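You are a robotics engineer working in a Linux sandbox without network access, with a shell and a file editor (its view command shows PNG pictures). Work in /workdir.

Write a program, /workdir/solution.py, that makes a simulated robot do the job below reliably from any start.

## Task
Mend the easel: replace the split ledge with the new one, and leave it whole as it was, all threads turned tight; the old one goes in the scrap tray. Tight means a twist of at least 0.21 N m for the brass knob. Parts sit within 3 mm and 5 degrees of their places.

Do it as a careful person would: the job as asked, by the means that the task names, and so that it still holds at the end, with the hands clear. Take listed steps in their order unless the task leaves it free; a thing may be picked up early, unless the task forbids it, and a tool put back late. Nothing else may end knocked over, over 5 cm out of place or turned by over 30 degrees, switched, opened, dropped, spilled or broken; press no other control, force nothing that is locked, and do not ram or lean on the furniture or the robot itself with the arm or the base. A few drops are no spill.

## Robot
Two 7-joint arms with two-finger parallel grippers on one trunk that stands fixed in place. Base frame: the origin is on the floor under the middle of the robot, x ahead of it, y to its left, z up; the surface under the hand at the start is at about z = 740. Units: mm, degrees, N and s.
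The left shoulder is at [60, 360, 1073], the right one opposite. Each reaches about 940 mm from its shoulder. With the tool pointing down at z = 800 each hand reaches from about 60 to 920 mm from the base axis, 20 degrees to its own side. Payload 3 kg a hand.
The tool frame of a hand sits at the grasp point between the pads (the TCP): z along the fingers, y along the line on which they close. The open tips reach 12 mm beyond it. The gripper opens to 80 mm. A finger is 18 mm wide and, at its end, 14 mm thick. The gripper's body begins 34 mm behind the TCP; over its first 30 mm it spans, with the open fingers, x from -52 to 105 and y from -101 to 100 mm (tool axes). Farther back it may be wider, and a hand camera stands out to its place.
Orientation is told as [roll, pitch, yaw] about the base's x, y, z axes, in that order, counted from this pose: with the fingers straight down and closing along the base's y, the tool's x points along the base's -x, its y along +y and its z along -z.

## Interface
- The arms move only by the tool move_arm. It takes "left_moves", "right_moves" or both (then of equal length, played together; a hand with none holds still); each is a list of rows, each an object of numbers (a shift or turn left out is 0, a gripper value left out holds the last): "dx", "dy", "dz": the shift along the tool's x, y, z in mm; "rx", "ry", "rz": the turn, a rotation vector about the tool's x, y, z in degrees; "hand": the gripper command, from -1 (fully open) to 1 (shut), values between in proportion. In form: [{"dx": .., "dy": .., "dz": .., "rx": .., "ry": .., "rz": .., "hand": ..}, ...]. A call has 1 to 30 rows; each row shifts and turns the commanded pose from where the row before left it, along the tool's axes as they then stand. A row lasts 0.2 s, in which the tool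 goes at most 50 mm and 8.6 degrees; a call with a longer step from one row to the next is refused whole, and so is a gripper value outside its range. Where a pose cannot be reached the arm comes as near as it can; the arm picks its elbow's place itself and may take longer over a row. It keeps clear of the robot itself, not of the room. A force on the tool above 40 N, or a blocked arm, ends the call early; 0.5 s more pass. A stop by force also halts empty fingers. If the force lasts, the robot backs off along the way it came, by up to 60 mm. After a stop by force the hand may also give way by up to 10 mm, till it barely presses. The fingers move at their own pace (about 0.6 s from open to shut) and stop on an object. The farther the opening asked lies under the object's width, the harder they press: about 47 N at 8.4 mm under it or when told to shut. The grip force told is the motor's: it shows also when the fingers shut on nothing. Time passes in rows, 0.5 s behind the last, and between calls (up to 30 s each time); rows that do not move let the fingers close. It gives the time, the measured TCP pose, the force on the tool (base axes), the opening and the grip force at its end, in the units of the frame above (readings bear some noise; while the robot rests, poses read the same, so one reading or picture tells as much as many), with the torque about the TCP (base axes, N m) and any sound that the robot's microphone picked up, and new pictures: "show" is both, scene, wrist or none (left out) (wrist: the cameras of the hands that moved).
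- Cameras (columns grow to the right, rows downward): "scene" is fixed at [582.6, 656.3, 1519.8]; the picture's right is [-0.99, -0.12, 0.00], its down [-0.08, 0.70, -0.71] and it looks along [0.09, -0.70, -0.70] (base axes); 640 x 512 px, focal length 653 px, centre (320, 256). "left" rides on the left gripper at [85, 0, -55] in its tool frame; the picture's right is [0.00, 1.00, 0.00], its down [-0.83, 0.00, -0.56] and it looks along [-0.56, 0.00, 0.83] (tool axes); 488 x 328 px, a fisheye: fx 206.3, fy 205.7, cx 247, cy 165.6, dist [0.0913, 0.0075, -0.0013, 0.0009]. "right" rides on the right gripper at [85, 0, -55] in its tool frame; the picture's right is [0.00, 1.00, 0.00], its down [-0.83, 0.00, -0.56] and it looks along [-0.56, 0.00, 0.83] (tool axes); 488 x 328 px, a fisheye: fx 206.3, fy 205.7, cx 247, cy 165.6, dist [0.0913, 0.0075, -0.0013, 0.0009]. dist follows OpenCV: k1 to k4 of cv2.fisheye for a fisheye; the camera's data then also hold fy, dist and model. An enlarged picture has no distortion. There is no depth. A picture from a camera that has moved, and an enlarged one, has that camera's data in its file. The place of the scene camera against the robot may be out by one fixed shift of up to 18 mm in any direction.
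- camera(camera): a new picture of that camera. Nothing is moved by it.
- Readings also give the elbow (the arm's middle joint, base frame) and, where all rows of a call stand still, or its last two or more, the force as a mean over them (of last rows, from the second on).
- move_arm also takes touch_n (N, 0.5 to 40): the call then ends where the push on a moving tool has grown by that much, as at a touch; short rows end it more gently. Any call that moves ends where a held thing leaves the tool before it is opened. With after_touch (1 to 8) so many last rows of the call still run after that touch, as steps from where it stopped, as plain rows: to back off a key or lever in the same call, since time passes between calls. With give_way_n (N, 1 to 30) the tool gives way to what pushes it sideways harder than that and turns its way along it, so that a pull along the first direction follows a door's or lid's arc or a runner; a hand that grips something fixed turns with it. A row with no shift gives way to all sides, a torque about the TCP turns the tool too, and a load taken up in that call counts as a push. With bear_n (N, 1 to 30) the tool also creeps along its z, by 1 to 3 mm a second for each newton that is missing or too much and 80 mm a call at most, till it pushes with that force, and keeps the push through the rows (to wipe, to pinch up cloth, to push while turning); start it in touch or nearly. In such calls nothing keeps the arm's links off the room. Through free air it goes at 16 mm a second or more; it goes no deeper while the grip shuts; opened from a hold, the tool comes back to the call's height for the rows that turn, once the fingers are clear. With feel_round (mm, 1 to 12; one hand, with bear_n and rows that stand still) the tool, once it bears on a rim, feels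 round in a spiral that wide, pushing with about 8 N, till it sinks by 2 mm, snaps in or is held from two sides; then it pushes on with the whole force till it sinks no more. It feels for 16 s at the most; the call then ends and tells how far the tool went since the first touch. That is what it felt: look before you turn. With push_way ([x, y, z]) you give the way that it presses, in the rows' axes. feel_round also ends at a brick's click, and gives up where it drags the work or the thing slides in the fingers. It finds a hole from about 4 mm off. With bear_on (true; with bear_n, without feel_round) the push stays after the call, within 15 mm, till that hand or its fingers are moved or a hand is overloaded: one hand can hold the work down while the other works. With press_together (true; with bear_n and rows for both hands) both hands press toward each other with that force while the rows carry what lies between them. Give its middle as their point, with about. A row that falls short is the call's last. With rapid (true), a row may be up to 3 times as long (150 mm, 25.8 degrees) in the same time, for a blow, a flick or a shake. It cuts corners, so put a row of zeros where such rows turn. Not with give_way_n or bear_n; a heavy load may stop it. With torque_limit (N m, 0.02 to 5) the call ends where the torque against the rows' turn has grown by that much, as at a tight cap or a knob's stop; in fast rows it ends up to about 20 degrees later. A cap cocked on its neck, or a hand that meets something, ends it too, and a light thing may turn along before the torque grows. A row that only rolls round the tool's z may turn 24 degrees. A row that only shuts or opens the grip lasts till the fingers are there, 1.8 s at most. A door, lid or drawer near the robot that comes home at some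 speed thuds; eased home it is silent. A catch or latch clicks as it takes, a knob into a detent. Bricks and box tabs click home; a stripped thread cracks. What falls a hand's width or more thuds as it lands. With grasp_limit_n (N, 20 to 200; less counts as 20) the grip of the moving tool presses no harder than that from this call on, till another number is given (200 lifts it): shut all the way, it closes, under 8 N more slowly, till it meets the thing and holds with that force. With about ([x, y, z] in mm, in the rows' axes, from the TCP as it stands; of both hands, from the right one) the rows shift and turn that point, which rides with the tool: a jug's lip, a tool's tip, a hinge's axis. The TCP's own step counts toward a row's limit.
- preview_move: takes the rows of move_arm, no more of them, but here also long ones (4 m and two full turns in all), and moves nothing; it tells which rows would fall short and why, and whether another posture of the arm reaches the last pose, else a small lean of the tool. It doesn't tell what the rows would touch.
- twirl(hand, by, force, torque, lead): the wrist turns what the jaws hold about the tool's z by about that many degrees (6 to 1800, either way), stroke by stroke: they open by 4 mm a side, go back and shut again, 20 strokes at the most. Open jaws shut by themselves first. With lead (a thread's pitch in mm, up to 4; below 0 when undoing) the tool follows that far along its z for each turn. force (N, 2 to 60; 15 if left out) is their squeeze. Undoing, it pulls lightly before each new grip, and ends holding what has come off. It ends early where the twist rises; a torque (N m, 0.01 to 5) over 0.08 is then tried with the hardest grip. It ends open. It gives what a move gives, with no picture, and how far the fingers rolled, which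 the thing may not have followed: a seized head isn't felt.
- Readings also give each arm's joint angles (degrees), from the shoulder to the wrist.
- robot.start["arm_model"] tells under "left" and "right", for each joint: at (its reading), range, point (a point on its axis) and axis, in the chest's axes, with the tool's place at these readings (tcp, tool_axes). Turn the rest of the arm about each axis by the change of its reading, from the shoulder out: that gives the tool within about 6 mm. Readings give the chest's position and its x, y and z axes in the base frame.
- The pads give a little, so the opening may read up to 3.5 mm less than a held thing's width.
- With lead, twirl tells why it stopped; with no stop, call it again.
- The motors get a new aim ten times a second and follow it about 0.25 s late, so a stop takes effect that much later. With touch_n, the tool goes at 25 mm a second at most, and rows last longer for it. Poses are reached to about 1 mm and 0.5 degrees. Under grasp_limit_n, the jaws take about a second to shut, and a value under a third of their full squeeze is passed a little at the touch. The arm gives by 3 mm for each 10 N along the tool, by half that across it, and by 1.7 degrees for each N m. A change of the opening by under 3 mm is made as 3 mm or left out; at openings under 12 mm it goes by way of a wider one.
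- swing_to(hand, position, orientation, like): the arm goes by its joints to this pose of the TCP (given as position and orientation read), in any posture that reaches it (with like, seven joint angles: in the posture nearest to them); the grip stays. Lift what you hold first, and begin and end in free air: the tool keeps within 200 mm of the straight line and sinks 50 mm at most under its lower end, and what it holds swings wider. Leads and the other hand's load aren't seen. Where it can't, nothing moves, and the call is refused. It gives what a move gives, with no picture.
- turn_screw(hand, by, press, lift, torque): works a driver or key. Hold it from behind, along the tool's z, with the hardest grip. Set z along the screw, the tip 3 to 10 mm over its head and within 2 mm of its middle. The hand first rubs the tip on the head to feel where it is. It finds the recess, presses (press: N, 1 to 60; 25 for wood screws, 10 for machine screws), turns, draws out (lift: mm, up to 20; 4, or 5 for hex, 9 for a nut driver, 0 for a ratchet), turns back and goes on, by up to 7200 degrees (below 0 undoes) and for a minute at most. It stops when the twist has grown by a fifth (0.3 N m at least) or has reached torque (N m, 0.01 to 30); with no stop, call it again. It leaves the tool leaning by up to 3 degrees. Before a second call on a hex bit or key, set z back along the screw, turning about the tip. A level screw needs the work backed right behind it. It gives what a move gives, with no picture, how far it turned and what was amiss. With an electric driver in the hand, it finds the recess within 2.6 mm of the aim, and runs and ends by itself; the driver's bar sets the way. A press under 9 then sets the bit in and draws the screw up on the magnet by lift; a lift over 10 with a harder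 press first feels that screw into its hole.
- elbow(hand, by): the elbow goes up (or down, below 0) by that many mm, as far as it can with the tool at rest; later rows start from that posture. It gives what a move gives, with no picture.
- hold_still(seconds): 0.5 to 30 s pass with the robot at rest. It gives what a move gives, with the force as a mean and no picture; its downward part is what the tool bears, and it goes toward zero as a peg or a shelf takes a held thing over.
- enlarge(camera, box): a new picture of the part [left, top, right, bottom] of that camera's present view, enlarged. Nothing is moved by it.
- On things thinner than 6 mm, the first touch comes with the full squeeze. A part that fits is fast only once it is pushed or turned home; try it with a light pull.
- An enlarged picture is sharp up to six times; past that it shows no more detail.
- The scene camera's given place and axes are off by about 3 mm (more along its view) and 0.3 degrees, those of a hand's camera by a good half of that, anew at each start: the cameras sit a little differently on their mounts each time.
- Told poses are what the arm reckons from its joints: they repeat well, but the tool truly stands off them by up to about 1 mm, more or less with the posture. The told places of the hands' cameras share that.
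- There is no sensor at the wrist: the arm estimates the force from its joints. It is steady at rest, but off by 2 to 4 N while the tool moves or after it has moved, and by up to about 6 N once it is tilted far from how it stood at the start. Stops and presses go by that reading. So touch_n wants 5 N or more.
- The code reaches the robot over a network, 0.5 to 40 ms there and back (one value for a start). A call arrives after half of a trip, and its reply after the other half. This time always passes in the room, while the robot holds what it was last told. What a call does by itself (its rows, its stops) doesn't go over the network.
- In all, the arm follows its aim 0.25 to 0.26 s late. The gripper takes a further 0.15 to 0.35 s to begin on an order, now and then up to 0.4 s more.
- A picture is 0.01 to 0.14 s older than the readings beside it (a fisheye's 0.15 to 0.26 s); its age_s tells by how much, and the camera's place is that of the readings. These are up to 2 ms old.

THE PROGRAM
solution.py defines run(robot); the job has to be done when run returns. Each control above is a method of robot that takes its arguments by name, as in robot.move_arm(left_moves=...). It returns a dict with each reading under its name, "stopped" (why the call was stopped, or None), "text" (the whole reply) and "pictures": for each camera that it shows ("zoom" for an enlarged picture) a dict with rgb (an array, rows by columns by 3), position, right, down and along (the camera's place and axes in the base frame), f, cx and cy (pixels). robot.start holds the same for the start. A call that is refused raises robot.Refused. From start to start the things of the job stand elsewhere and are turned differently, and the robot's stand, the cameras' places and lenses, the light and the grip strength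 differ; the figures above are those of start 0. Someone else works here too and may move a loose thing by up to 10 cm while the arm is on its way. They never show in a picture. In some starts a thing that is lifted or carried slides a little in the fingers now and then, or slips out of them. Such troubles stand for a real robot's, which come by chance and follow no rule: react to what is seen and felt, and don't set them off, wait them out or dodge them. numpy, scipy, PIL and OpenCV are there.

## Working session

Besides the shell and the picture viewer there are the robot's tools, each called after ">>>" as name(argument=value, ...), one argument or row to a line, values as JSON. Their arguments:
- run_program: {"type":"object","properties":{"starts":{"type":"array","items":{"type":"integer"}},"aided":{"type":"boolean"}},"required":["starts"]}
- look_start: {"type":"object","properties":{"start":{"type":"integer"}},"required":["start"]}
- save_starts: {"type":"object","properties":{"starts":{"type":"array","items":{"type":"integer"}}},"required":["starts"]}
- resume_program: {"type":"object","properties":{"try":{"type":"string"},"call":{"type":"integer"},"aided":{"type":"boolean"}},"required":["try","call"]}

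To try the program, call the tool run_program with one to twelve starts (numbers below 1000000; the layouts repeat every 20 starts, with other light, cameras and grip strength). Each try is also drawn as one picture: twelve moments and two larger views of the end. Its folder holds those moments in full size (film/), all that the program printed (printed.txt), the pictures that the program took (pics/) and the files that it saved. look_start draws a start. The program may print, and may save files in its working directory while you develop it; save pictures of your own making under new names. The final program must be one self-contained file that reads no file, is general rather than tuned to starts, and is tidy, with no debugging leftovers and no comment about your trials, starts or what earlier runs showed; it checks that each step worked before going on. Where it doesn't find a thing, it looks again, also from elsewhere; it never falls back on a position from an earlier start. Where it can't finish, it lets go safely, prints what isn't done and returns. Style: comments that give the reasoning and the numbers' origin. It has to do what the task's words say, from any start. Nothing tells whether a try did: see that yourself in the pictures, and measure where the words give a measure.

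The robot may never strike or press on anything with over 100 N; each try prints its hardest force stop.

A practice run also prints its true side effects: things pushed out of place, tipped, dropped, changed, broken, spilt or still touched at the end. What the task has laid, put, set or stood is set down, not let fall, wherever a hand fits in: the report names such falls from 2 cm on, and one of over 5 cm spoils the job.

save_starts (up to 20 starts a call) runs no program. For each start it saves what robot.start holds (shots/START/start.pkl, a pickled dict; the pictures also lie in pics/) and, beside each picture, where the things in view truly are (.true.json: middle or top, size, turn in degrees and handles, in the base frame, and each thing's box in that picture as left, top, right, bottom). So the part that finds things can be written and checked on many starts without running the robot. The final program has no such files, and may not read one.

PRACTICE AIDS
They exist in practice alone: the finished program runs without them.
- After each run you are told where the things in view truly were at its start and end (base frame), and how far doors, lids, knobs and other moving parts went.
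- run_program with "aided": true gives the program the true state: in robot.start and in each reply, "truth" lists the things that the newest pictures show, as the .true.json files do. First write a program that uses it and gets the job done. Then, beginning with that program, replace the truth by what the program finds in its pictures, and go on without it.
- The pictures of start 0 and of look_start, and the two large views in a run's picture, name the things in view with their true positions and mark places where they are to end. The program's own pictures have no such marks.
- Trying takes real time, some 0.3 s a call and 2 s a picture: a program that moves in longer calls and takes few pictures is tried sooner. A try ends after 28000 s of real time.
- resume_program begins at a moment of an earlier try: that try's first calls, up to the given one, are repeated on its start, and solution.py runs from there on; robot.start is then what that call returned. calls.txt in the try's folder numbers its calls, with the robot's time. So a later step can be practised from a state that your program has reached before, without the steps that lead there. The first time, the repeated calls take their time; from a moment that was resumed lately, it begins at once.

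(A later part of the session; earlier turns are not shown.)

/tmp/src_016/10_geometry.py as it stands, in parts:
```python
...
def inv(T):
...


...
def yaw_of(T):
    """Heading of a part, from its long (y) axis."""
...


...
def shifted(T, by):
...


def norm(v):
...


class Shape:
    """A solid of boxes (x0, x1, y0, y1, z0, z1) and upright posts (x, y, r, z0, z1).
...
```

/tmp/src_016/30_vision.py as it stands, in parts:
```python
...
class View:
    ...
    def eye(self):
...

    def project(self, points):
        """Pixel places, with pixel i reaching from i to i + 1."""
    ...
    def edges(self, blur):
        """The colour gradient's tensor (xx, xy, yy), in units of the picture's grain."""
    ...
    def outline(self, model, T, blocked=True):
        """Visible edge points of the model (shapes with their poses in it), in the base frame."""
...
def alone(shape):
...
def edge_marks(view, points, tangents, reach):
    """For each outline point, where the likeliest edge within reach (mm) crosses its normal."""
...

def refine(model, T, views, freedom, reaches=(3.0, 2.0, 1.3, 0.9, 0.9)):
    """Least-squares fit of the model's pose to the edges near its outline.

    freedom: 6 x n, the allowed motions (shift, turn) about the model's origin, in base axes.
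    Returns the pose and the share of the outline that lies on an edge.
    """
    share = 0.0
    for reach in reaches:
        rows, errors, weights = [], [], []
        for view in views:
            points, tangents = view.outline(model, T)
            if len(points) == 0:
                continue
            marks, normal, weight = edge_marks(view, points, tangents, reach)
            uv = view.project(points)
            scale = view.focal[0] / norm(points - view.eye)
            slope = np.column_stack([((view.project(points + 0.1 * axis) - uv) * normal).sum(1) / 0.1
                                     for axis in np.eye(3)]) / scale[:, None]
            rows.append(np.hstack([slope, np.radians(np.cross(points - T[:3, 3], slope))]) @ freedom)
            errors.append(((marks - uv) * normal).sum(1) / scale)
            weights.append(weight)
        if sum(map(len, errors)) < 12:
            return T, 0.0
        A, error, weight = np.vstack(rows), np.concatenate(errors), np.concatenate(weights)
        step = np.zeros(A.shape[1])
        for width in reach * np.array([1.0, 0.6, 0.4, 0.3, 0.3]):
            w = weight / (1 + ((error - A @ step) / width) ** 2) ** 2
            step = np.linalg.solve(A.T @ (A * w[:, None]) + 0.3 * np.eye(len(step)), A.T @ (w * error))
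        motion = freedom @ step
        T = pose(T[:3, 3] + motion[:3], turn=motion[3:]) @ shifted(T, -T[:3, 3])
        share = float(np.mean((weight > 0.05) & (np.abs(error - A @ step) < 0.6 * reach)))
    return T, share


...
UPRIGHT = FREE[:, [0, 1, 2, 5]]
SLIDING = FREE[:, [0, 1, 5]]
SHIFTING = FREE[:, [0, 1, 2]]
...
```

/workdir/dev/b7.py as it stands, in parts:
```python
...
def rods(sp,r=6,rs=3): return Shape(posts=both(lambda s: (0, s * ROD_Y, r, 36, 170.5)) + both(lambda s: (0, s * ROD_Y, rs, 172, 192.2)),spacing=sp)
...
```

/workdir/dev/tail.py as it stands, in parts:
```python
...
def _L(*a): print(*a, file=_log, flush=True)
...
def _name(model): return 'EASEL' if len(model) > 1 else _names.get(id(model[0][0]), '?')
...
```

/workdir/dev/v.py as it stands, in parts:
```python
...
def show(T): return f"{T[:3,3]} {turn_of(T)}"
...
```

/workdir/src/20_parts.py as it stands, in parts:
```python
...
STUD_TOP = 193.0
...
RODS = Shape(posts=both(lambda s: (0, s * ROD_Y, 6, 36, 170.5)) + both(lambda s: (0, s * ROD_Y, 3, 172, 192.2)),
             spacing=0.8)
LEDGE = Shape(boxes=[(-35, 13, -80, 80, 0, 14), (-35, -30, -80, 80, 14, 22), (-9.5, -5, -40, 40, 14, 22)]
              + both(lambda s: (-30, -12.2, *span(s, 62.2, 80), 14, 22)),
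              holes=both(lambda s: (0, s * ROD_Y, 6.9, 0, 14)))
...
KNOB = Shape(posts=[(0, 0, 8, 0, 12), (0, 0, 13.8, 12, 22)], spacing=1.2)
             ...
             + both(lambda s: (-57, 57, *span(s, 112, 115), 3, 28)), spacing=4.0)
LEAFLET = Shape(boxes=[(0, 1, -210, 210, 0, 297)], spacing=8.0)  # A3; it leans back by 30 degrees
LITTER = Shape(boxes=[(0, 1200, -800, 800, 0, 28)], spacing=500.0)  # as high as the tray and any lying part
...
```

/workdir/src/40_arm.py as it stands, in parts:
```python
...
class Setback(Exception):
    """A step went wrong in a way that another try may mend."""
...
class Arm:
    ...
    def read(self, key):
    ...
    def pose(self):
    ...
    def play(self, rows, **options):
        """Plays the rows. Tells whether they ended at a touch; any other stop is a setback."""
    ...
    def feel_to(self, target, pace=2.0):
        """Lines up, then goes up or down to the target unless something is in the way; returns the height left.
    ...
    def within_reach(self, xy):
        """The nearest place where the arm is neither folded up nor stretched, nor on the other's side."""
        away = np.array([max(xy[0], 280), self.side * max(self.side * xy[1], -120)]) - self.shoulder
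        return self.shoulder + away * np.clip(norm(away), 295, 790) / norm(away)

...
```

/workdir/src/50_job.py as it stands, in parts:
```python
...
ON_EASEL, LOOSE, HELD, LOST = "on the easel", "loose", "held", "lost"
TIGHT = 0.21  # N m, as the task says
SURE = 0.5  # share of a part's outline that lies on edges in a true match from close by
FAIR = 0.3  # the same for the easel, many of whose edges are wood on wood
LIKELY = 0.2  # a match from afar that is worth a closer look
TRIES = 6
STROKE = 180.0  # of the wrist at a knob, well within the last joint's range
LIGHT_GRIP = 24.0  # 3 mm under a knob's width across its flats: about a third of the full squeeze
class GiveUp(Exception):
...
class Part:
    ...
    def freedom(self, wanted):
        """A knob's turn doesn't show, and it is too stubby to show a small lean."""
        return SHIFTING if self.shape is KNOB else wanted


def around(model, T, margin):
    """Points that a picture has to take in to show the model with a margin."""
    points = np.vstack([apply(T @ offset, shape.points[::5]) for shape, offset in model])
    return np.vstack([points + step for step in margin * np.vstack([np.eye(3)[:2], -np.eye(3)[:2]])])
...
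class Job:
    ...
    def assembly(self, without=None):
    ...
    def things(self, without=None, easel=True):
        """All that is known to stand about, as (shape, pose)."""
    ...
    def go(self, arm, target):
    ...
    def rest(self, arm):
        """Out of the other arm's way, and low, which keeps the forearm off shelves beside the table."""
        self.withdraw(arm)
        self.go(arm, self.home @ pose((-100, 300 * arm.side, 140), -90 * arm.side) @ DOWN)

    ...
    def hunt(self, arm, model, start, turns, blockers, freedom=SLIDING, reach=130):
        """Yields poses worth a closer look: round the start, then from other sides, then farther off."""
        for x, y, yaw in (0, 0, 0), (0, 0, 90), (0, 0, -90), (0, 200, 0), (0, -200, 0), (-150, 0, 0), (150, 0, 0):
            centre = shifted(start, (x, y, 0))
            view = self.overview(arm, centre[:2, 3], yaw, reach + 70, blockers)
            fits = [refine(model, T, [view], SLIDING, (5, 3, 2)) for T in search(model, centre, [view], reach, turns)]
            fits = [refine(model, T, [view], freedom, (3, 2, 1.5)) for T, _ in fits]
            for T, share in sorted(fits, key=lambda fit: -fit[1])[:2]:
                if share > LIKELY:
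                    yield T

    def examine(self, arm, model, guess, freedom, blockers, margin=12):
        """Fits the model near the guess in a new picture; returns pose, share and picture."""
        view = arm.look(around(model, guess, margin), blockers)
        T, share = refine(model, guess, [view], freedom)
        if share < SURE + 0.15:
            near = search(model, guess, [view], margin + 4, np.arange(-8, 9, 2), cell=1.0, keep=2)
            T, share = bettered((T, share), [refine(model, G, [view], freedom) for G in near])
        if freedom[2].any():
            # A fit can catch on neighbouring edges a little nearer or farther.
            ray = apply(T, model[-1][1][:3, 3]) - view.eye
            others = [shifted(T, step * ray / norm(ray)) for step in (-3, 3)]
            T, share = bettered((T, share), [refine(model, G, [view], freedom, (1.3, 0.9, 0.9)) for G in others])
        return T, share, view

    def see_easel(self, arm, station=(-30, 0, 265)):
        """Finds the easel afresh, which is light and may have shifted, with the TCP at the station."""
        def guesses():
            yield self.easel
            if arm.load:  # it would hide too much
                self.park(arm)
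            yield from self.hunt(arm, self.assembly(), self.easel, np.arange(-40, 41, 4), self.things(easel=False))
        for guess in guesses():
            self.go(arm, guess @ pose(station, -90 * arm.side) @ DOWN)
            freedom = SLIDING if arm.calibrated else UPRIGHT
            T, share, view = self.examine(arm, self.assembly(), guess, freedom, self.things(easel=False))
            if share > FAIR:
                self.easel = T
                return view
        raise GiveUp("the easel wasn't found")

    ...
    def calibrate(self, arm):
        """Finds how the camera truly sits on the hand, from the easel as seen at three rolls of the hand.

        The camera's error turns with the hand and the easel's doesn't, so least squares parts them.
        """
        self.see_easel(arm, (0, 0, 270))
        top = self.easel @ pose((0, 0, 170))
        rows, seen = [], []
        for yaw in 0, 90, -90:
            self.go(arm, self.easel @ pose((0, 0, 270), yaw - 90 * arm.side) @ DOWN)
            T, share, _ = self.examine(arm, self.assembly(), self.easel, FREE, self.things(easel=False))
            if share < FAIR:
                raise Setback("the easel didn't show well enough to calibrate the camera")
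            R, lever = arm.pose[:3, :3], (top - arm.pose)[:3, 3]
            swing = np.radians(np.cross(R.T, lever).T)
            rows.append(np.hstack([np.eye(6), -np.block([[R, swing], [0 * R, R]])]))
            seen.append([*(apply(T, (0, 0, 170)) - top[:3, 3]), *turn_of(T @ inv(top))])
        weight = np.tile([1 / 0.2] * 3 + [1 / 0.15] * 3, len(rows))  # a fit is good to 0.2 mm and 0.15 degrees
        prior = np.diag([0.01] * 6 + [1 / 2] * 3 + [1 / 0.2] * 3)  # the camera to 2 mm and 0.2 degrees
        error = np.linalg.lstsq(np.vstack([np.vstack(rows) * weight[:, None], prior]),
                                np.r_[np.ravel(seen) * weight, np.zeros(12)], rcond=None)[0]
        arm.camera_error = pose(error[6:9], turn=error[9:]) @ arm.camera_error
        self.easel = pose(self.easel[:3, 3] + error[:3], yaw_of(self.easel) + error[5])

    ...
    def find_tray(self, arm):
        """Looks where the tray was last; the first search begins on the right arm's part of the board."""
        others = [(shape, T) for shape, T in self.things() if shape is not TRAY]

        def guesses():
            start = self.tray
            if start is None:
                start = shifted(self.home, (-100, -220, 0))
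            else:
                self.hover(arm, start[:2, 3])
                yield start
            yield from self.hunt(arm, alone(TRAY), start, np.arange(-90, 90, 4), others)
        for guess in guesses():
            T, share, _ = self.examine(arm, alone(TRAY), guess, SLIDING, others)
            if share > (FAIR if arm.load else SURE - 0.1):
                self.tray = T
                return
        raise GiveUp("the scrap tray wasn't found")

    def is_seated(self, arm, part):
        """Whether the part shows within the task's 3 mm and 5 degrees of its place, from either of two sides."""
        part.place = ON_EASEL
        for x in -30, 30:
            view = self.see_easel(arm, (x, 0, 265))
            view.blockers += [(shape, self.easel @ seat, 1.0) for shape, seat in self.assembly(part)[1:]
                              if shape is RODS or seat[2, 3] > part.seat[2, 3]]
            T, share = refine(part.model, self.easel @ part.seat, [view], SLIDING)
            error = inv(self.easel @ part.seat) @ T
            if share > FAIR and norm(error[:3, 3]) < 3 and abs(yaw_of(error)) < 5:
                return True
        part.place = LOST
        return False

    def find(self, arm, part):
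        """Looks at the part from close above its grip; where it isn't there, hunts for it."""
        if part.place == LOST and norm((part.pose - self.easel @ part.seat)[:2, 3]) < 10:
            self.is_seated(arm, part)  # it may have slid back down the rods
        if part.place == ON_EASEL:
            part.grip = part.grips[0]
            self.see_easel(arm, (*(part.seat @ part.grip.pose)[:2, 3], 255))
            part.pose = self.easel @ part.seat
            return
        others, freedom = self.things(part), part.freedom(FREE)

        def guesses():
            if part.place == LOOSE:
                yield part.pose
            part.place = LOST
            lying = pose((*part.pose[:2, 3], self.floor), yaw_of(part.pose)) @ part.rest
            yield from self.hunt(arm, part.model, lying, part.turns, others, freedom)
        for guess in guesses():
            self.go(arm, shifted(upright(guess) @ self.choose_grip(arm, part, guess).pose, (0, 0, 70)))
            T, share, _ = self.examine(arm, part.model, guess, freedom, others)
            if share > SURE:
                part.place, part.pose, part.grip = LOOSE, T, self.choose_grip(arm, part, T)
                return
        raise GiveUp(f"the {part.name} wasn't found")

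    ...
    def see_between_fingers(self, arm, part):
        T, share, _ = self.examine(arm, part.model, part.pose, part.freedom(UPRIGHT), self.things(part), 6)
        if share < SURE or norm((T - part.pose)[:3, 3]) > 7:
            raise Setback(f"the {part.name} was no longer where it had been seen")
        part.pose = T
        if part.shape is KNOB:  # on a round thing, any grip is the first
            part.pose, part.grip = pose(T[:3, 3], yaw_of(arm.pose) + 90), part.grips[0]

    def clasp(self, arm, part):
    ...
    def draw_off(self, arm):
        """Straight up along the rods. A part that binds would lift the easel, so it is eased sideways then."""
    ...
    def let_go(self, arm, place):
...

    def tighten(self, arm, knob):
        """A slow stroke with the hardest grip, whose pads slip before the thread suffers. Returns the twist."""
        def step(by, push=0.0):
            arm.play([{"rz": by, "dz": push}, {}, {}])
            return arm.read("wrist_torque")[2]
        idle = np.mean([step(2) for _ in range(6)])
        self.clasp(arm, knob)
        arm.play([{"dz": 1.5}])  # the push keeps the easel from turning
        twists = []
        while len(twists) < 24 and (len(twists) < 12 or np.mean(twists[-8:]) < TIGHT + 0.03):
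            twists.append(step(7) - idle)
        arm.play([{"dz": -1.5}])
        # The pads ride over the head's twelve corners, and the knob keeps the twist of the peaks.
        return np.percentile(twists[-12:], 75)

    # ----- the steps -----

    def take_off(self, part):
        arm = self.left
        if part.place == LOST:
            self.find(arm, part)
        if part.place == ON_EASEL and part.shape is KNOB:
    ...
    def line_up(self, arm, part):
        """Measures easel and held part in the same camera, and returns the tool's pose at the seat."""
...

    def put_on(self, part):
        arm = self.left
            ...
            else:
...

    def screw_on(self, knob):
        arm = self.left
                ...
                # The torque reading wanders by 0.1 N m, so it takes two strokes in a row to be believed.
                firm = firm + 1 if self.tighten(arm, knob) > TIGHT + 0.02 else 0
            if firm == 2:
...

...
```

```bash
cd /workdir && cat dev/build.sh dev/tail.py dev/b5.py dev/l.py; ls dev runs
```

```text
#!/bin/bash
cd /workdir
if [ "$1" = final ]; then cat src/*.py > solution.py; else cat src/*.py dev/tail.py $2 > solution.py; fi
python3 -m py_compile solution.py && wc -l solution.py


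# ===== development logging =====
import time as _time, sys as _sys, pickle as _pickle, traceback as _tb
np.set_printoptions(precision=2, suppress=True, linewidth=200)
_log = open('log.txt', 'w'); _S = dict(n=0, t=0, pic=0, fits=[], truth=None)
def _L(*a): print(*a, file=_log, flush=True)
def _show(T): return f"{T[:3,3]} {turn_of(T)}"
def _who(): return '/'.join(f.name for f in _tb.extract_stack()[:-2] if f.name not in ('run','do','persist','_run0','<module>','<listcomp>','<genexpr>','play','call','_call','_wrapped') and 'solution' in f.filename)
_call0 = Arm.call
def _call(self, control, **kw):
    _S['n'] += 1
    stop = _call0(self, control, **kw)
    _S['text'] = self.readings['text']
    r = self.readings
    if 'tighten' in _who(): _S.setdefault('tz', []).append(float(self.read('wrist_torque')[2]))
    if control == 'enlarge':
        _L(f"#{_S['n']} look {self.name} {kw['box']} {_who()}")
    else:
        o = {k: v for k, v in kw.items() if not k.endswith('_moves') and k != 'hand'}
        ex = [l for l in r['text'].split('\n') if not l.startswith(('left','right','chest','time','stop','hardest'))]
        _L(f"#{_S['n']} {r['time']:.0f}s {self.name[0]} {_who()} {o or ''} {self.read('position')} {self.read('orientation')} F{self.read('ft_force')} Tz {self.read('wrist_torque')[2]} w{self.read('gripper_width')} g{self.read('grip_force')} q7 {self.read('joint angles')[6]:.0f}", ('STOP ' + stop[:110]) if stop else '', ex or '')
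    return stop
Arm.call = _call
_names = {id(v): k for k, v in list(globals().items()) if isinstance(v, Shape)}
def _name(model): return 'EASEL' if len(model) > 1 else _names.get(id(model[0][0]), '?')
_refine0 = refine
def refine(model, T, views, freedom, *a):
    out = _refine0(model, T, views, freedom, *a)
    v = views[0]
    if not hasattr(v, 'n'):
        v.n = _S['n']; cv2.imwrite(f'v{v.n:04d}.png', v.rgb[..., ::-1])
    _S['fits'].append(dict(n=v.n, model=[(_names.get(id(s)), o) for s, o in model], T0=T, T=out[0], share=out[1], frame=v.frame, focal=v.focal, centre=v.centre,
                           blockers=[(_names.get(id(s)) or s.boxes, B, m) for s, B, m in v.blockers], freedom=freedom))
    _L(f"      fit v{v.n} {_name(model)} {_show(out[0])} share {out[1]:.2f} moved {(out[0]-T)[:3,3]}")
    return out
def _wrap(name):
    f = getattr(Job, name)
    def _wrapped(self, *a, **k):
        _L('==', name, *[getattr(x, 'name', '') for x in a])
        if name == 'tighten': _S['tz'] = []
        try:
            _S['ret'] = None; _S['ret'] = ret = f(self, *a, **k); return ret
        except Exception as e: _L('!!', name, repr(e)); 'fell short' in repr(e) and _L([l for l in _S['text'].split(chr(10)) if 'reach' in l or 'angles' in l]); raise
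        finally:
            if name in ('calibrate', 'settle_height'): _L('   camera', _show(a[0].camera_error), 'easel', _show(self.easel))
            if name == 'see_load' and a[0].load: _L('   in hand', _show(a[0].load.in_hand @ a[0].load.grip.pose))
            if name == 'tighten':
                tz = np.array(_S['tz']); tw = tz[8:-1] - tz[:6].mean(); _L('   twist', tw)
                _S.setdefault('tws', []).append(f"{_S['ret'] or 0:.2f}/{tw.mean():.2f}({len(tw)})")
            if name == 'screw_on': print('twist', *_S.pop('tws', []))
    setattr(Job, name, _wrapped)
for _n in ('survey', 'calibrate', 'settle_height', 'take_off', 'scrap', 'put_on', 'screw_on', 'tighten', 'see_load', 'park', 'is_seated', 'find_leaflet'): _wrap(_n)
_run0 = run
def run(robot):
    t0 = _time.time()
    try: _run0(robot)
    finally:
        _pickle.dump(_S['fits'], open('fits.pkl', 'wb')); print('real', round(_time.time() - t0), 'cpu', round(_time.process_time()), 'calls', _S['n'])
from f import *
import glob,re,collections
def shares(model,T,view,reach=0.9):
    P,D=view.outline(model,T)
    if len(P)<12: return np.zeros(4)
    marks,normal,weight=edge_marks(view,P,D,reach); uv=view.project(P); scale=view.focal[0]/norm(P-view.eye)
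    slope=np.column_stack([((view.project(P+0.1*a)-uv)*normal).sum(1)/0.1 for a in np.eye(3)])/scale[:,None]
    e=((marks-uv)*normal).sum(1)/scale; ok=(weight>0.05)&(np.abs(e)<0.6*reach)
    s=np.abs(slope@T[:3,:2]); B=s[:,1]>s[:,0]
    return np.array([ok.mean(),ok[~B].mean() if (~B).any() else 0,ok[B].mean() if B.any() else 0,B.sum()])
def examine(v,model,guess,freedom,margin):
    fits=[refine(model,guess,[v],freedom)]
    fits+=[refine(model,G,[v],freedom) for G in search(model,guess,[v],margin+4,np.arange(-8,9,2),cell=1.0,keep=2)]
    return fits
if __name__=='__main__':
  R=collections.defaultdict(list);F=collections.defaultdict(list)
  for run in sys.argv[2:]:
    d,fits=views(run); ctx={}
    for l in open(d+'/log.txt'):
        m=re.match(r'#(\d+) look \S+ \[.*\] (\S+)',l)
        if m: ctx[int(m[1])]=next((k for k in ('see_load','see_between','is_seated','calibrate','hunt','see_easel','find_tray','find/examine') if k in m[2]),'')
    for n,names in sorted({(f['n'],tuple(s for s,_ in f['model'])) for f in fits}):
        f=max((g for g in fits if g['n']==n and tuple(s for s,_ in g['model'])==names),key=lambda g:g['share']); name=names[0] if len(names)==1 else 'EASEL'; c=ctx.get(n,'')
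        if not c or c in('hunt','find_tray') or name=='LEAFLET' or f['share']<0.15 or (name=='KNOB' and n%4): continue
        v=mkview(d,f); R[c,name].append(shares(mkmodel(f),f['T'],v))
        if sys.argv[1]=='1' and name in('LEDGE','HOLDER','CROWN','CANVAS') and c in('see_between','find/examine') and f['T'][2,3]<760:
            for dy in (-45,-25,25,45):
                for T,s in examine(v,mkmodel(f),f['T']@pose((0,dy,0)),UPRIGHT if c=='see_between' else FREE,6 if c=='see_between' else 12):
                    if norm((T-f['T'])[:3,3])>4: F[c,name].append(shares(mkmodel(f),T,v))
  for k in sorted(R):
    a=np.array(R[k]); print(k,len(a),'true min',a.min(0),'median',np.median(a,0), *(('| false weakest: 90%, max',np.percentile(np.array(F[k])[:,1:3].min(1),[90,100])) if F[k] else ()))
import sys,re
# usage: l.py run from to : log lines, only the best fit of each view and model
L=open(f'/workdir/runs/{sys.argv[1]}/log.txt').read().split('\n'); a=int(sys.argv[2]) if len(sys.argv)>2 else 0; b=int(sys.argv[3]) if len(sys.argv)>3 else 1e9
n=0;buf={}
def flush():
    for k,(s,l,c) in buf.items(): print(re.sub(r'\s+',' ',l).replace('[ ','[').replace(' ]',']').join(['    ','']),f'({c})')
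    buf.clear()
for l in L:
    m=re.match(r'#(\d+)',l)
    if m: n=int(m[1])
    if not a<=n<=b: continue
    m=re.match(r'\s+fit (v\d+ \S+) .* share (\S+)',l)
    if m:
        s,l0,c=buf.get(m[1],(-1,'',0)); buf[m[1]]=(float(m[2]),l,c+1) if float(m[2])>s else (s,l0,c+1); continue
    flush()
    if ' look ' in l: continue
    l=re.sub(r'(?<=[lr] )(\S+/)(\S+/\S+/\S+)',r'\2',l); l=re.sub(r'\s+',' ',l).replace('[ ','[').replace(' ]',']').replace("{'touch_n': 6.0}","T").replace('stopped in ','').replace(' (left hand)','').replace('the force on the tool changed by as much as was asked','touch')
    print(l[:190])
flush()
dev:
b1.py
b2.py
b3.py
b4.py
b5.py
b6.py
b7.py
b7r.py
build.sh
e1.py
e2.py
e3.py
e4.py
e5.py
e6.py
e7.py
e8.py
e9.py
f.py
fk.py
l.py
lib0.py
m.png
m.py
only_survey.py
scenes0.png
scenes12.png
scenes18.png
scenes6.png
shelf.py
shelf2.py
shelf3.py
t1.py
t10.py
t11.py
t12.py
t2.py
t3.py
t4.py
t5.py
t6.py
t7.py
t8.py
t9.py
tail.py
tri.py
v.py
x_elbow.py
x_off.py
x_shelf.py
x_tight.py

runs:
002_start1
003_start1
004_start1
005_start1
005_start8
006_start1
007_start1
008_start8
009_start8
010_start8
011_start8
012_start8
013_start14
013_start4
013_start5
014_start14
014_start4
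014_start5
014_start8
015_start14
015_start4
015_start5
015_start8
016_start0
016_start14
016_start2
016_start4
016_start5
016_start7
017_start11
017_start15
017_start18
017_start2
017_start7
017_start9
018_start11
018_start18
018_start2
018_start9
019_start2
020_start11
020_start2
020_start5
021_start1
021_start10
021_start15
021_start18
021_start19
021_start2
022_start15
023_start15
```

```bash
cd /workdir && cat dev/b6.py dev/f.py dev/x_tight.py; grep -h "twist" runs/021_*/printed.txt runs/02[23]_*/printed.txt
```

```text
from b5 import *
rng=np.random.default_rng(1)
for run in sys.argv[1:]:
    d,fits=views(run); ctx={}
    for l in open(d+'/log.txt'):
        m=re.match(r'#(\d+) look \S+ \[.*\] (\S+)',l)
        if m: ctx[int(m[1])]=m[2]
    for n in sorted({f['n'] for f in fits}):
        if 'see_easel/examine' not in ctx.get(n,''): continue
        f=max((g for g in fits if g['n']==n and len(g['model'])>1),key=lambda g:g['share']); v=mkview(d,f); out=[]
        if f['share']>0.6: continue
        for dx,dy in (0,30),(0,-30),(30,0),(-30,0):
            T,s=max(examine(v,mkmodel(f),f['T']@pose((dx,dy,0)),SLIDING,12),key=lambda f:f[1])
            out.append(s if norm((T-f['T'])[:3,3])>4 else -s)
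        print(run,n,len(f['model']),'load' if 'line_up/see_easel' in ctx[n] else '',f"{f['share']:.2f}",np.array(out),flush=True)
# usage: f.py run cols n [n ...]   draws the best fit per model on those views
from v import *
import pickle
def views(run):
    d='/workdir/runs/'+run; fits=pickle.load(open(d+'/fits.pkl','rb')); return d,fits
def mkview(d,f):
    p=dict(right=f['frame'][:3,0],down=f['frame'][:3,1],along=f['frame'][:3,2],position=f['frame'][:3,3],f=f['focal'][0],cx=f['centre'][0],cy=f['centre'][1],rgb=np.array(Image.open(f"{d}/v{f['n']:04d}.png").convert('RGB')))
    return View(p,[(globals()[s] if isinstance(s,str) else Shape(boxes=s.reshape(-1,6),spacing=50.),B,m) for s,B,m in f['blockers']])
def mkmodel(f): return [(globals()[s],o) for s,o in f['model']]
if __name__=='__main__':
    ims=[];cols=int(sys.argv[1]);k=float(os.environ.get('K',1.3))
    for a in sys.argv[2:]:
        if not a.isdigit(): d,fits=views(a); continue
        fs=[f for f in fits if f['n']==int(a)]; best={}
        for f in fs:
            key=tuple(s for s,_ in f['model'])
            if key not in best or f['share']>best[key]['share']: best[key]=f
        v=mkview(d,fs[0]); im=draw(v,[(mkmodel(f),f['T']) for f in best.values()] if not os.environ.get('RAW') else [],k)
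        cv2.putText(im,a+' '+' '.join(f"{f['share']:.2f}" for f in best.values()),(5,20),0,.6,(255,255,0),2); ims.append(im)
    sheet(ims,cols)
def run(robot):
    def mv(*rows, **k): return robot.move_arm(left_moves=list(rows), **k)
    def show(tag, r):
        t = robot.camera(camera='left')['truth']
        k = min((x for x in t if x['name'] == 'brass knob'), key=lambda x: abs(x['centre'][1] - r['left_position'][1]))
        c = [x for x in t if x['name'] == 'crown bar']
        print(tag, r['time'], r['left_position'], r['left_orientation'][2], 'knob', k['yaw'], k['centre'], 'crown', c and c[0]['yaw'], [l[-45:] for l in r['text'].split('\n') if not l.startswith(('left', 'right', 'chest', 'time'))])
    done = 0
    for i in range(26):
        r = robot.twirl(hand='left', by=120, force=15, torque=0.35, lead=1.0)
        show('', r)
        done += 'torque asked' in (r['stopped'] or '')
        if done == 5: break
twist 0.00/-0.03(24) 0.36/0.07(24) 0.50/0.44(12)
twist 0.03/-0.01(24) 0.00/-0.07(24) 0.18/0.09(24) 0.25/0.21(24) 0.46/0.37(12)
twist 0.15/0.07(24) 0.29/0.15(24) 0.37/0.30(12)
twist 0.35/0.09(24) 0.00/0.32(10)
twist 0.48/0.43(12) 0.39/0.31(12)
twist
twist 0.06/-0.00(24) 0.29/0.16(23) 0.35/0.26(18)
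twist 0.25/0.08(22) 0.38/0.27(12)
twist -0.08/-0.08(24) 0.23/0.04(24) 0.40/0.36(12) 0.35/0.30(12)
twist 0.04/0.01(24) 0.16/0.02(24) 0.34/0.24(12) 0.48/0.37(12)
twist -0.03/-0.08(24) 0.24/0.06(24) 0.29/0.25(12)
twist 0.01/0.02(24) 0.10/0.04(24) 0.46/0.39(12) 0.41/0.35(12)
twist 0.05/-0.03(24) 0.28/0.07(24) 0.31/0.25(13)
twist
twist 0.05/-0.01(24) 0.12/0.02(24) 0.37/0.30(12) 0.35/0.32(12)
['fingers rolled: 0.0', 'strokes: 2', 'stopped: the twist at the wrist rose to the torque asked for']
twirl 0.15 hand -29.1 knob 142.0 [575.0, 89.0, 945.0] crown -91.0 Tz 0.26 w 42.0 g 0.1 the twist at the wrist rose to the torque asked for
['fingers rolled: 0.0', 'strokes: 2', 'stopped: the twist at the wrist rose to the torque asked for']
twirl 0.21 hand -28.8 knob 143.0 [575.0, 89.0, 945.0] crown -91.0 Tz 0.18 w 42.0 g 0.1 the twist at the wrist rose to the torque asked for
['fingers rolled: 1.0', 'strokes: 2', 'stopped: the twist at the wrist rose to the torque asked for']
twirl 0.3 hand -30.0 knob 141.0 [575.0, 89.0, 945.0] crown -91.0 Tz 0.15 w 42.0 g 0.0 the twist at the wrist rose to the torque asked for
['fingers rolled: 15.0', 'strokes: 2', 'stopped: the twist at the wrist rose to the torque asked for']
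twirl 0.5 hand -54.2 knob 140.0 [575.0, 89.0, 945.0] crown -92.0 Tz 0.19 w 41.7 g 0.1 the twist at the wrist rose to the torque asked for
```

```bash
cd /workdir && for r in 021_start1 021_start10 021_start15 021_start18 021_start19 021_start2; do echo $r; grep -A1 "^   twist" runs/$r/log.txt | grep -v "^==\|^#\|^--" | cut -c1-220; done; ls runs/021_start1; cat runs/021_start1/printed.txt | head -40
```

```text
021_start1
   twist [ 0.02  0.04 -0.11 -0.08  0.06  0.1  -0.01 -0.21 -0.15 -0.03 -0.12  0.11 -0.01 -0.02  0.04 -0.08 -0.08 -0.02 -0.05 -0.12 -0.09 -0.05  0.08  0.02]
   twist [-0.14 -0.06  0.01  0.24 -0.02  0.01  0.1  -0.03 -0.02 -0.18 -0.12 -0.08 -0.05 -0.09 -0.11  0.09 -0.07  0.03  0.16  0.37  0.43  0.31  0.35  0.46]
   twist [0.5  0.47 0.36 0.37 0.56 0.35 0.38 0.41 0.49 0.53 0.45 0.41]
   twist [ 0.01 -0.08 -0.02  0.04 -0.07  0.02 -0.18  0.09 -0.07  0.05  0.01 -0.    0.03  0.03 -0.02 -0.   -0.04 -0.07 -0.04 -0.01  0.04  0.08  0.06 -0.  ]
   twist [-0.02 -0.02 -0.17 -0.23 -0.19 -0.07 -0.09 -0.07 -0.15 -0.06 -0.03  0.   -0.18 -0.01 -0.06  0.    0.03 -0.06 -0.17 -0.1   0.12  0.   -0.04 -0.08]
   twist [ 0.12  0.05  0.05  0.08  0.07  0.06  0.08 -0.07  0.04  0.11 -0.03  0.14  0.13  0.04  0.02  0.02 -0.01  0.07  0.17  0.03  0.15  0.23  0.31  0.22]
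   twist [0.37 0.05 0.23 0.26 0.29 0.22 0.35 0.21 0.16 0.08 0.02 0.41 0.08 0.36 0.32 0.08 0.23 0.15 0.16 0.16 0.12 0.2  0.4  0.16]
   twist [0.37 0.46 0.22 0.36 0.53 0.33 0.44 0.48 0.23 0.31 0.48 0.29]
021_start10
   twist [ 0.08  0.06  0.09  0.07  0.11  0.04  0.01 -0.    0.01 -0.04  0.04  0.03  0.04  0.16  0.11  0.15  0.15  0.14  0.11  0.06  0.05  0.09  0.03  0.15]
   twist [-0.    0.03  0.14  0.17  0.16  0.23  0.18  0.09  0.09 -0.    0.04  0.07  0.11  0.18  0.17  0.19  0.15  0.07  0.12  0.09  0.28  0.36  0.47  0.35]
   twist [0.34 0.37 0.52 0.23 0.28 0.38 0.13 0.3  0.2  0.23 0.4  0.21]
   twist [-0.01  0.03 -0.09 -0.04 -0.04  0.05 -0.    0.05  0.03  0.04  0.05  0.01  0.09  0.01 -0.   -0.06  0.05  0.08  0.26  0.35  0.4   0.25  0.37  0.35]
   twist [0.36 0.33 0.33 0.49 0.3  0.39 0.34 0.38 0.19 0.07]
!! screw_on Setback('the left arm stopped: stopped in row 3 (left hand): the held thing left the tool; the commanded pose is now the measured one')
   twist [0.23 0.46 0.5  0.36 0.43 0.47 0.56 0.38 0.29 0.45 0.61 0.37]
   twist [0.21 0.37 0.43 0.19 0.25 0.39 0.17 0.3  0.39 0.31 0.41 0.35]
021_start15
   twist [-0.08 -0.12 -0.09 -0.03  0.07  0.08 -0.04 -0.03 -0.08 -0.06  0.06  0.05  0.01 -0.03  0.1   0.01 -0.01 -0.04  0.05  0.18 -0.09 -0.11 -0.03  0.17]
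   twist [ 0.13  0.15  0.23  0.13  0.07  0.04 -0.01  0.1   0.16  0.1   0.13  0.15  0.1   0.12  0.07  0.17  0.29  0.28  0.18  0.24  0.25  0.38  0.38]
   twist [ 0.14  0.32  0.33  0.33  0.3   0.19 -0.03  0.3   0.44  0.27  0.3   0.12  0.12  0.11  0.16  0.33  0.39  0.45]
   twist [ 0.04  0.03  0.03  0.05  0.05 -0.04 -0.11 -0.15 -0.2  -0.11 -0.03  0.    0.07  0.14  0.09  0.23  0.11  0.16  0.19  0.31  0.54  0.41]
   twist [0.19 0.15 0.3  0.13 0.06 0.37 0.18 0.32 0.42 0.48 0.4  0.27]
021_start18
   twist [-0.18 -0.09 -0.04 -0.05 -0.12 -0.   -0.07  0.06 -0.03 -0.09 -0.05 -0.13 -0.15 -0.03 -0.05 -0.08 -0.03 -0.09 -0.11 -0.13 -0.14 -0.15 -0.12 -0.08]
   twist [-0.   -0.07 -0.04 -0.01 -0.16  0.1  -0.1  -0.09  0.07 -0.05  0.04  0.05 -0.01 -0.03 -0.12  0.07 -0.06  0.04  0.16  0.07  0.32  0.2   0.33  0.31]
   twist [0.34 0.34 0.48 0.33 0.38 0.23 0.4  0.55 0.37 0.34 0.42 0.18]
   twist [0.25 0.29 0.23 0.35 0.3  0.42 0.36 0.3  0.21 0.15 0.31 0.44]
   twist [-0.03  0.07 -0.04  0.02 -0.02  0.   -0.03  0.    0.18 -0.01 -0.03  0.07  0.01  0.06 -0.06 -0.02  0.   -0.16  0.01 -0.07  0.17 -0.1   0.06  0.03]
   twist [-0.01  0.04  0.01 -0.13  0.   -0.03 -0.13 -0.19 -0.03  0.   -0.04  0.09 -0.08 -0.05 -0.06  0.01 -0.11 -0.08  0.04  0.16  0.17  0.15  0.27  0.36]
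   twist [0.06 0.28 0.22 0.18 0.33 0.38 0.07 0.24 0.35 0.2  0.36 0.2 ]
   twist [0.23 0.51 0.21 0.51 0.38 0.34 0.48 0.24 0.38 0.36 0.36 0.49]
021_start19
   twist [-0.09 -0.18 -0.12 -0.08 -0.12 -0.2  -0.05  0.08 -0.06  0.03  0.01 -0.1  -0.18  0.03 -0.14 -0.07 -0.02 -0.1  -0.03 -0.07  0.1  -0.18 -0.15 -0.09]
   twist [ 0.05 -0.05 -0.09  0.03 -0.05  0.1   0.09  0.02 -0.02  0.01 -0.07 -0.09  0.05 -0.15 -0.05 -0.08  0.07  0.06  0.17  0.11  0.21  0.42  0.33  0.34]
   twist [ 0.22  0.22  0.29  0.22  0.28 -0.03  0.27  0.28  0.26  0.38  0.36  0.21]
   twist [ 0.09  0.17  0.13  0.08  0.15 -0.    0.08  0.04 -0.04  0.1   0.15  0.05  0.01  0.07 -0.04  0.01 -0.    0.1  -0.   -0.08 -0.14 -0.15 -0.09 -0.14]
   twist [-0.17  0.03  0.03  0.12 -0.01 -0.04 -0.08 -0.03 -0.01  0.03 -0.03  0.01 -0.02  0.05  0.07  0.09  0.06  0.05  0.06 -0.07  0.12  0.23  0.07  0.33]
   twist [0.34 0.3  0.21 0.29 0.31 0.4  0.66 0.53 0.29 0.5  0.45 0.41]
   twist [0.34 0.14 0.36 0.42 0.35 0.49 0.38 0.36 0.48 0.23 0.23 0.4 ]
021_start2
   twist [-0.03 -0.06 -0.1  -0.08 -0.11 -0.08 -0.14 -0.04 -0.13 -0.03 -0.06 -0.02 -0.07 -0.07  0.03  0.06  0.04 -0.01  0.   -0.01  0.16  0.05 -0.11 -0.05]
   twist [ 0.03 -0.08  0.05  0.05 -0.1  -0.09  0.01  0.05  0.07  0.03 -0.07  0.01 -0.03  0.    0.05  0.1   0.08  0.06  0.1   0.28  0.35  0.33  0.15  0.29]
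   twist [0.3  0.1  0.23 0.5  0.11 0.22 0.31 0.27 0.31 0.19 0.08 0.32 0.26]
   twist [ 0.15  0.09  0.02  0.    0.   -0.12 -0.17 -0.01 -0.07 -0.05  0.05  0.09  0.04 -0.08 -0.02 -0.04 -0.07  0.05 -0.02  0.05  0.09 -0.07 -0.13 -0.17]
   twist [ 0.12 -0.02 -0.1  -0.08 -0.12  0.1   0.14 -0.14  0.02  0.04  0.1   0.02  0.01 -0.02 -0.02 -0.12  0.01 -0.05 -0.08  0.15  0.07  0.12  0.12  0.34]
   twist [0.33 0.17 0.21 0.36 0.32 0.39 0.21 0.21 0.26 0.44 0.31 0.4 ]
   twist [0.2  0.52 0.27 0.38 0.27 0.22 0.34 0.33 0.42 0.29 0.27 0.33]
calls.txt
film
film.png
fits.pkl
log.txt
pics
printed.txt
solution.py
v0000.png
v0004.png
v0006.png
v0008.png
v0010.png
v0021.png
v0022.png
v0023.png
v0025.png
v0026.png
v0027.png
v0029.png
v0030.png
v0038.png
v0041.png
v0044.png
v0049.png
v0053.png
v0061.png
v0067.png
v0073.png
v0079.png
v0085.png
v0091.png
v0097.png
v0103.png
v0109.png
v0118.png
v0127.png
v0138.png
v0146.png
v0151.png
v0155.png
v0163.png
v0169.png
v0175.png
v0181.png
v0187.png
v0193.png
v0199.png
v0205.png
v0211.png
v0220.png
v0229.png
v0240.png
v0248.png
v0253.png
v0260.png
v0268.png
v0273.png
v0279.png
v0287.png
v0293.png
v0301.png
v0310.png
v0312.png
v0314.png
v0316.png
v0318.png
v0323.png
v0331.png
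v0333.png
v0340.png
v0344.png
v0350.png
v0356.png
v0357.png
v0367.png
v0370.png
v0375.png
v0381.png
v0382.png
v0392.png
v0395.png
v0400.png
v0406.png
v0407.png
v0417.png
v0420.png
v0425.png
v0431.png
v0432.png
v0441.png
v0444.png
v0449.png
v0455.png
v0456.png
v0465.png
v0471.png
v0477.png
v0483.png
v0489.png
v0495.png
v0501.png
v0507.png
v0513.png
v0519.png
v0525.png
v0562.png
v0599.png
v0626.png
v0631.png
v0638.png
v0639.png
v0648.png
v0654.png
v0660.png
v0666.png
v0672.png
v0678.png
v0684.png
v0690.png
v0696.png
v0702.png
v0739.png
v0776.png
v0813.png
v0850.png
twist 0.00/-0.03(24) 0.36/0.07(24) 0.50/0.44(12)
twist 0.03/-0.01(24) 0.00/-0.07(24) 0.18/0.09(24) 0.25/0.21(24) 0.46/0.37(12)
The easel is mended, and the split ledge lies in the scrap tray.
real 1754 cpu 144 calls 876
```

```bash
cd /workdir && cp -r src src_021 && python3 - <<'EOF'
import re
def sub(path, old, new, count=1):
    s=open(path).read()
    assert s.count(old)>=1, (path, old)
    assert count!=1 or s.count(old)==1, (path, old, s.count(old))
    open(path,'w').write(s.replace(old,new))

P='src/20_parts.py'; V='src/30_vision.py'; A='src/40_arm.py'; J='src/50_job.py'
sub(P,'''LEAFLET = Shape(''','''TRAY_RIM = Shape(boxes=[(-59.5, 59.5, -114.5, 114.5, 26.8, 27)], spacing=4.0)  # the only edge of it that shows well
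LEAFLET = Shape(''')

sub(V,'''def refine(model, T, views, freedom, reaches=(3.0, 2.0, 1.3, 0.9, 0.9)):''','''def residuals(model, T, views, reach):
    """The visible outline points, each with the way across its edge, its distance from it (mm) and its weight."""
    found = [(np.zeros((0, 3)), np.zeros((0, 3)), np.zeros(0), np.zeros(0))]
    for view in views:
        points, tangents = view.outline(model, T)
        if len(points):
            marks, normal, weight = edge_marks(view, points, tangents, reach)
            uv = view.project(points)
            scale = view.focal[0] / norm(points - view.eye)
            slope = np.column_stack([((view.project(points + 0.1 * axis) - uv) * normal).sum(1) / 0.1
                                     for axis in np.eye(3)]) / scale[:, None]
            found.append((points, slope, ((marks - uv) * normal).sum(1) / scale, weight))
    return [np.concatenate(column) for column in zip(*found)]


def on_edge(error, weight, reach):
    return (weight > 0.05) & (np.abs(error) < 0.6 * reach)


def refine(model, T, views, freedom, reaches=(3.0, 2.0, 1.3, 0.9, 0.9)):''')
s=open(V).read()
a=s.index('        rows, errors, weights = [], [], []'); b=s.index('        step = np.zeros(A.shape[1])')
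s=s[:a]+'''        points, slope, error, weight = residuals(model, T, views, reach)
        if len(points) < 12:
            return T, 0.0
        A = np.hstack([slope, np.radians(np.cross(points - T[:3, 3], slope))]) @ freedom
'''+s[b:]
s=s.replace('''        share = float(np.mean((weight > 0.05) & (np.abs(error - A @ step) < 0.6 * reach)))
    return T, share
''','''        share = np.mean(on_edge(error - A @ step, weight, reach))
    return T, share


def end_share(model, T, view, reach=0.9):
    """That share among the edges which fix the model along its length; the plain share, if few of them show."""
    _, slope, error, weight = residuals(model, T, [view], reach)
    hits = on_edge(error, weight, reach)
    ends = np.abs(slope @ T[:3, 1]) > np.abs(slope @ T[:3, 0])
    return (hits[ends].sum() + 12 * hits.mean()) / (ends.sum() + 12)
''')
open(V,'w').write(s)

sub(A,'xy[1], -120)','xy[1], -70)')

sub(J,'''SURE = 0.5  # share of a part's outline that lies on edges in a true match from close by
FAIR = 0.3  # the same for the easel, many of whose edges are wood on wood
LIKELY = 0.2  # a match from afar that is worth a closer look
''','''# The least share of an outline that has to lie on edges. Chance gives about 0.2, a clear true match 0.7.
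SURE = 0.5
FAIR = 0.37  # where many of the edges are wood on wood: in a ledge, or between seated parts
FAINT = 0.25  # for the whole easel, which has still more such edges, and so many that chance counts less
LIKELY = 0.2  # from afar, for a closer look
''')
sub(J,'''        return SHIFTING if self.shape is KNOB else wanted
''','''        return SHIFTING if self.shape is KNOB else wanted

    def shows(self, T, share, view):
        """Whether a fit is truly the part. A bar's long edges fit anywhere along it, so its ends count apart."""
        return share > (FAIR if self.shape is LEDGE else SURE) and end_share(self.model, T, view) > FAIR
''')
sub(J,'pose((-100, 300 * arm.side, 140)','pose((40, 300 * arm.side, 140)')
sub(J,'''        """Yields poses worth a closer look: round the start, then from other sides, then farther off."""''',
'''        """Yields fits worth a closer look: round the start, then from other sides, then farther off."""''')
sub(J,'''            for T, share in sorted(fits, key=lambda fit: -fit[1])[:2]:
                if share > LIKELY:
                    yield T
''','''            # By the length of outline that fits: the share alone would favour what is nearly hidden.
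            fits.sort(key=lambda fit: -fit[1] * len(view.outline(model, fit[0])[0]))
            yield from (fit for fit in fits[:2] if fit[1] > LIKELY)
''')
sub(J,'''            yield from self.hunt(arm, self.assembly(), self.easel, np.arange(-40, 41, 4), self.things(easel=False))
''','''            for T, _ in self.hunt(arm, self.assembly(), self.easel, np.arange(-40, 41, 4), self.things(easel=False)):
                yield T
''')
sub(J,'''            if share > FAIR:
                self.easel = T
                return view''','''            if share > FAINT:
                self.easel = T
                return view''')
sub(J,'''            if share < FAIR:
                raise Setback("the easel didn't show well''','''            if share < FAINT:
                raise Setback("the easel didn't show well''')
s=open(J).read()
a=s.index('''

        def guesses():
            start = self.tray'''); b=s.index('        raise GiveUp("the scrap tray')
s=s[:a]+'''
        start = shifted(self.home, (-100, -220, 0)) if self.tray is None else self.tray
        for T, share in self.hunt(arm, alone(TRAY_RIM), start, np.arange(-90, 90, 4), others):
            if share > SURE:
                self.tray = T
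                return
'''+s[b:]
a=s.index('    def is_seated('); b=s.index('    def find(self')
s=s[:a]+'''    def check_seat(self, arm, part):
        """How far off its place on the easel the part shows, by the better of two sides. If by neither, it is lost."""
        part.place, least = ON_EASEL, np.inf
        for x in -30, 30:
            view = self.see_easel(arm, (x, 0, 265))
            view.blockers += [(shape, self.easel @ seat, 1.0) for shape, seat in self.assembly(part)[1:]
                              if shape is RODS or seat[2, 3] > part.seat[2, 3]]
            T, share = refine(part.model, self.easel @ part.seat, [view], SLIDING)
            error = inv(self.easel @ part.seat) @ T
            if share > FAIR and abs(yaw_of(error)) < 5:
                least = min(least, norm(error[:3, 3]))
            if least < IN_PLACE:
                break
        if least > 2 * IN_PLACE:
            part.place = LOST
        return least

'''+s[b:]
open(J,'w').write(s)
sub(J,'self.is_seated(arm, part)  # it may','self.check_seat(arm, part)  # it may')
sub(J,'''TRIES = 6
''','''IN_PLACE = 2.5  # the task's 3 mm, less the error of measuring
TRIES = 6
''')
sub(J,'''            yield from self.hunt(arm, part.model, lying, part.turns, others, freedom)
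''','''            for T, _ in self.hunt(arm, part.model, lying, part.turns, others, freedom):
                yield T
''')
sub(J,'''            T, share, _ = self.examine(arm, part.model, guess, freedom, others)
            if share > SURE:
''','''            T, share, view = self.examine(arm, part.model, guess, freedom, others)
            if part.shows(T, share, view):
''')
sub(J,'''        if share < SURE + 0.15:
            slides =''','''        if share < SURE + 0.15 or not part.shows(T, share, view):
            slides =''')
sub(J,'''        if share > SURE:
            part.in_hand = inv(H) @ T
        return share > SURE
''','''        if not part.shows(T, share, view):
            return False
        part.in_hand = inv(H) @ T
        return True
''')
sub(J,'''        T, share, _ = self.examine(arm, part.model, part.pose, part.freedom(UPRIGHT), self.things(part), 6)
        if share < SURE or norm''','''        T, share, view = self.examine(arm, part.model, part.pose, part.freedom(UPRIGHT), self.things(part), 6)
        if not part.shows(T, share, view) or norm''')

s=open(J).read()
a=s.index('    def tighten('); b=s.index('    # ----- the steps')
s=s[:a]+'''    def tighten(self, arm, knob):
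        """A slow stroke with the hardest grip, whose pads slip before the thread suffers; tells whether it is tight.

        The twist wavers as the pads ride over the head's twelve corners, so it is taken as a mean of
        eight steps. The knob keeps the twist of the peaks, which is more.
        """
        def step(by):
            arm.play([{"rz": by}, {}, {}])
            return arm.read("wrist_torque")[2]
        idle = np.mean([step(2) for _ in range(6)])
        self.clasp(arm, knob)
        arm.play([{"dz": 1.5}])  # the push keeps the easel from turning
        twists, tight = [0.0], False
        while len(twists) <= 24 and not tight:
            # Shorter steps once it resists: a long slip would roll the head out from between the pads.
            twists.append(step(5 if twists[-1] > TIGHT else 7) - idle)
            tight = len(twists) > 8 and np.mean(twists[-8:]) > TIGHT
        arm.play([{"dz": -1.5}])
        return tight

'''+s[b:]
s=s.replace('if self.tighten(arm, knob) > TIGHT + 0.02 else 0','if self.tighten(arm, knob) else 0')
a=s.index('    def put_on('); b=s.index('    def screw_on(')
s=s[:a]+'''    def lower_onto_seat(self, arm, part):
        target = self.line_up(arm, part)
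        self.go(arm, target)
        # Slowly where it first meets the groove, or the studs and the rods.
        if part is self.canvas:
            levels = [(12, 5), (4, 2)]
        else:
            levels = [(STUD_TOP + 5 - part.seat[2, 3], 5), (166 - part.seat[2, 3], 2), (6, 5)]
        for height, pace in levels:
            if height > 0 and arm.feel_to(shifted(target, (0, 0, height)), pace) > 2:
                break
        if part is self.canvas:
            # Near the groove's back it carries the holder, whose weight lies far back, without tipping it.
            target = shifted(target, self.easel[:3, 0] * 1.0)
        arm.feel_to(shifted(target, (0, 0, -5)))
        short = arm.pose[2, 3] - target[2, 3]
        if abs(short) > 2.5:
            self.draw_off(arm)
            raise Setback(f"the {part.name} stopped {short:+.0f} mm from the height of its seat")
        self.let_go(arm, ON_EASEL)

    def put_on(self, part):
        arm = self.left
        if part.place == LOST:
            self.find(arm, part)
        if part.place != ON_EASEL:
            self.lower_onto_seat(arm, part)
        off = self.check_seat(arm, part)
        # The rods hold the other parts to within 1 mm, but the canvas has 2 mm of play each way.
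        if part is self.canvas and part.place == ON_EASEL and off > IN_PLACE:
            self.lower_onto_seat(arm, part)
            off = self.check_seat(arm, part)
        if part.place != ON_EASEL:
            raise Setback(f"the {part.name} didn't show in its place")
        if part is self.canvas and off > 3:
            print(f"The canvas seems to stand {off:.1f} mm off its place.")

'''+s[b:]
open(J,'w').write(s)

T='dev/tail.py'
sub(T,"'is_seated'","'check_seat'")
sub(T,'''_S.setdefault('tws', []).append(f"{_S['ret'] or 0:.2f}/{tw.mean():.2f}({len(tw)})")''','''_S.setdefault('tws', []).append(f"{tw[-8:].mean():.2f}({len(tw)})")
            if name == 'check_seat': _L('   off', _S['ret']); _S.setdefault('offs', []).append(round(float(_S['ret'] or -1), 1))''')
sub(T,"'calls', _S['n'])","'calls', _S['n'], 'offs', _S.get('offs'))")
sub(T,'''def _wrap(name):''','''_end0 = end_share
def end_share(model, T, view):
    s = _end0(model, T, view); _L(f"      ends v{view.n} {_name(model)} {s:.2f}"); return s
def _wrap(name):''')
EOF
dev/build.sh dev; awk 'length>120{print FILENAME": "FNR": "length}' src/*.py; cat dev/v.py | head -30
```

```text
1458 solution.py
import json,glob,sys,os
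from PIL import Image
for f in sorted(glob.glob('/workdir/src/[0-3]*.py')): exec(compile(open(f).read(),f,'exec'))
np.set_printoptions(precision=2,suppress=True,linewidth=170)
def load(f):
    if not os.path.exists(f): f='/workdir/runs/'+f
    p={k:np.array(v) if isinstance(v,list) else v for k,v in json.load(open(f.replace('.png','.json'))).items()}
    p['rgb']=np.array(Image.open(f).convert('RGB')); return p
def draw(view,items,k=2,crop=None):
    im=cv2.resize(view.rgb,None,fx=k,fy=k,interpolation=cv2.INTER_CUBIC)
    allp=[]
    for (model,T),col in zip(items,[(0,255,0),(0,255,255),(255,0,255),(255,255,0)]*4):
        P,D=view.outline(model,T)
        for u,v in view.project(P)*k: cv2.circle(im,(int((u-.5)*8),int((v-.5)*8)),6,col,-1,cv2.LINE_AA,3); allp.append((u,v))
    if crop and allp:
        a=np.maximum(np.min(allp,0)-crop,0).astype(int);b=(np.max(allp,0)+crop).astype(int); im=im[a[1]:b[1],a[0]:b[0]]
    return im
def sheet(ims,cols=3,f='/workdir/dev/m.png'):
    rows=[ims[i:i+cols] for i in range(0,len(ims),cols)]
    W=max(sum(i.shape[1] for i in r) for r in rows);H=sum(max(i.shape[0] for i in r) for r in rows)
    o=np.zeros((H,W,3),np.uint8);y=0
    for r in rows:
        x=0
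        for i in r: o[y:y+i.shape[0],x:x+i.shape[1]]=i;x+=i.shape[1]
        y+=max(i.shape[0] for i in r)
    Image.fromarray(o).save(f); print(o.shape)
def show(T): return f"{T[:3,3]} {turn_of(T)}"
def truth(k):
    d={}
    for c in ['scene','left','right']:
```

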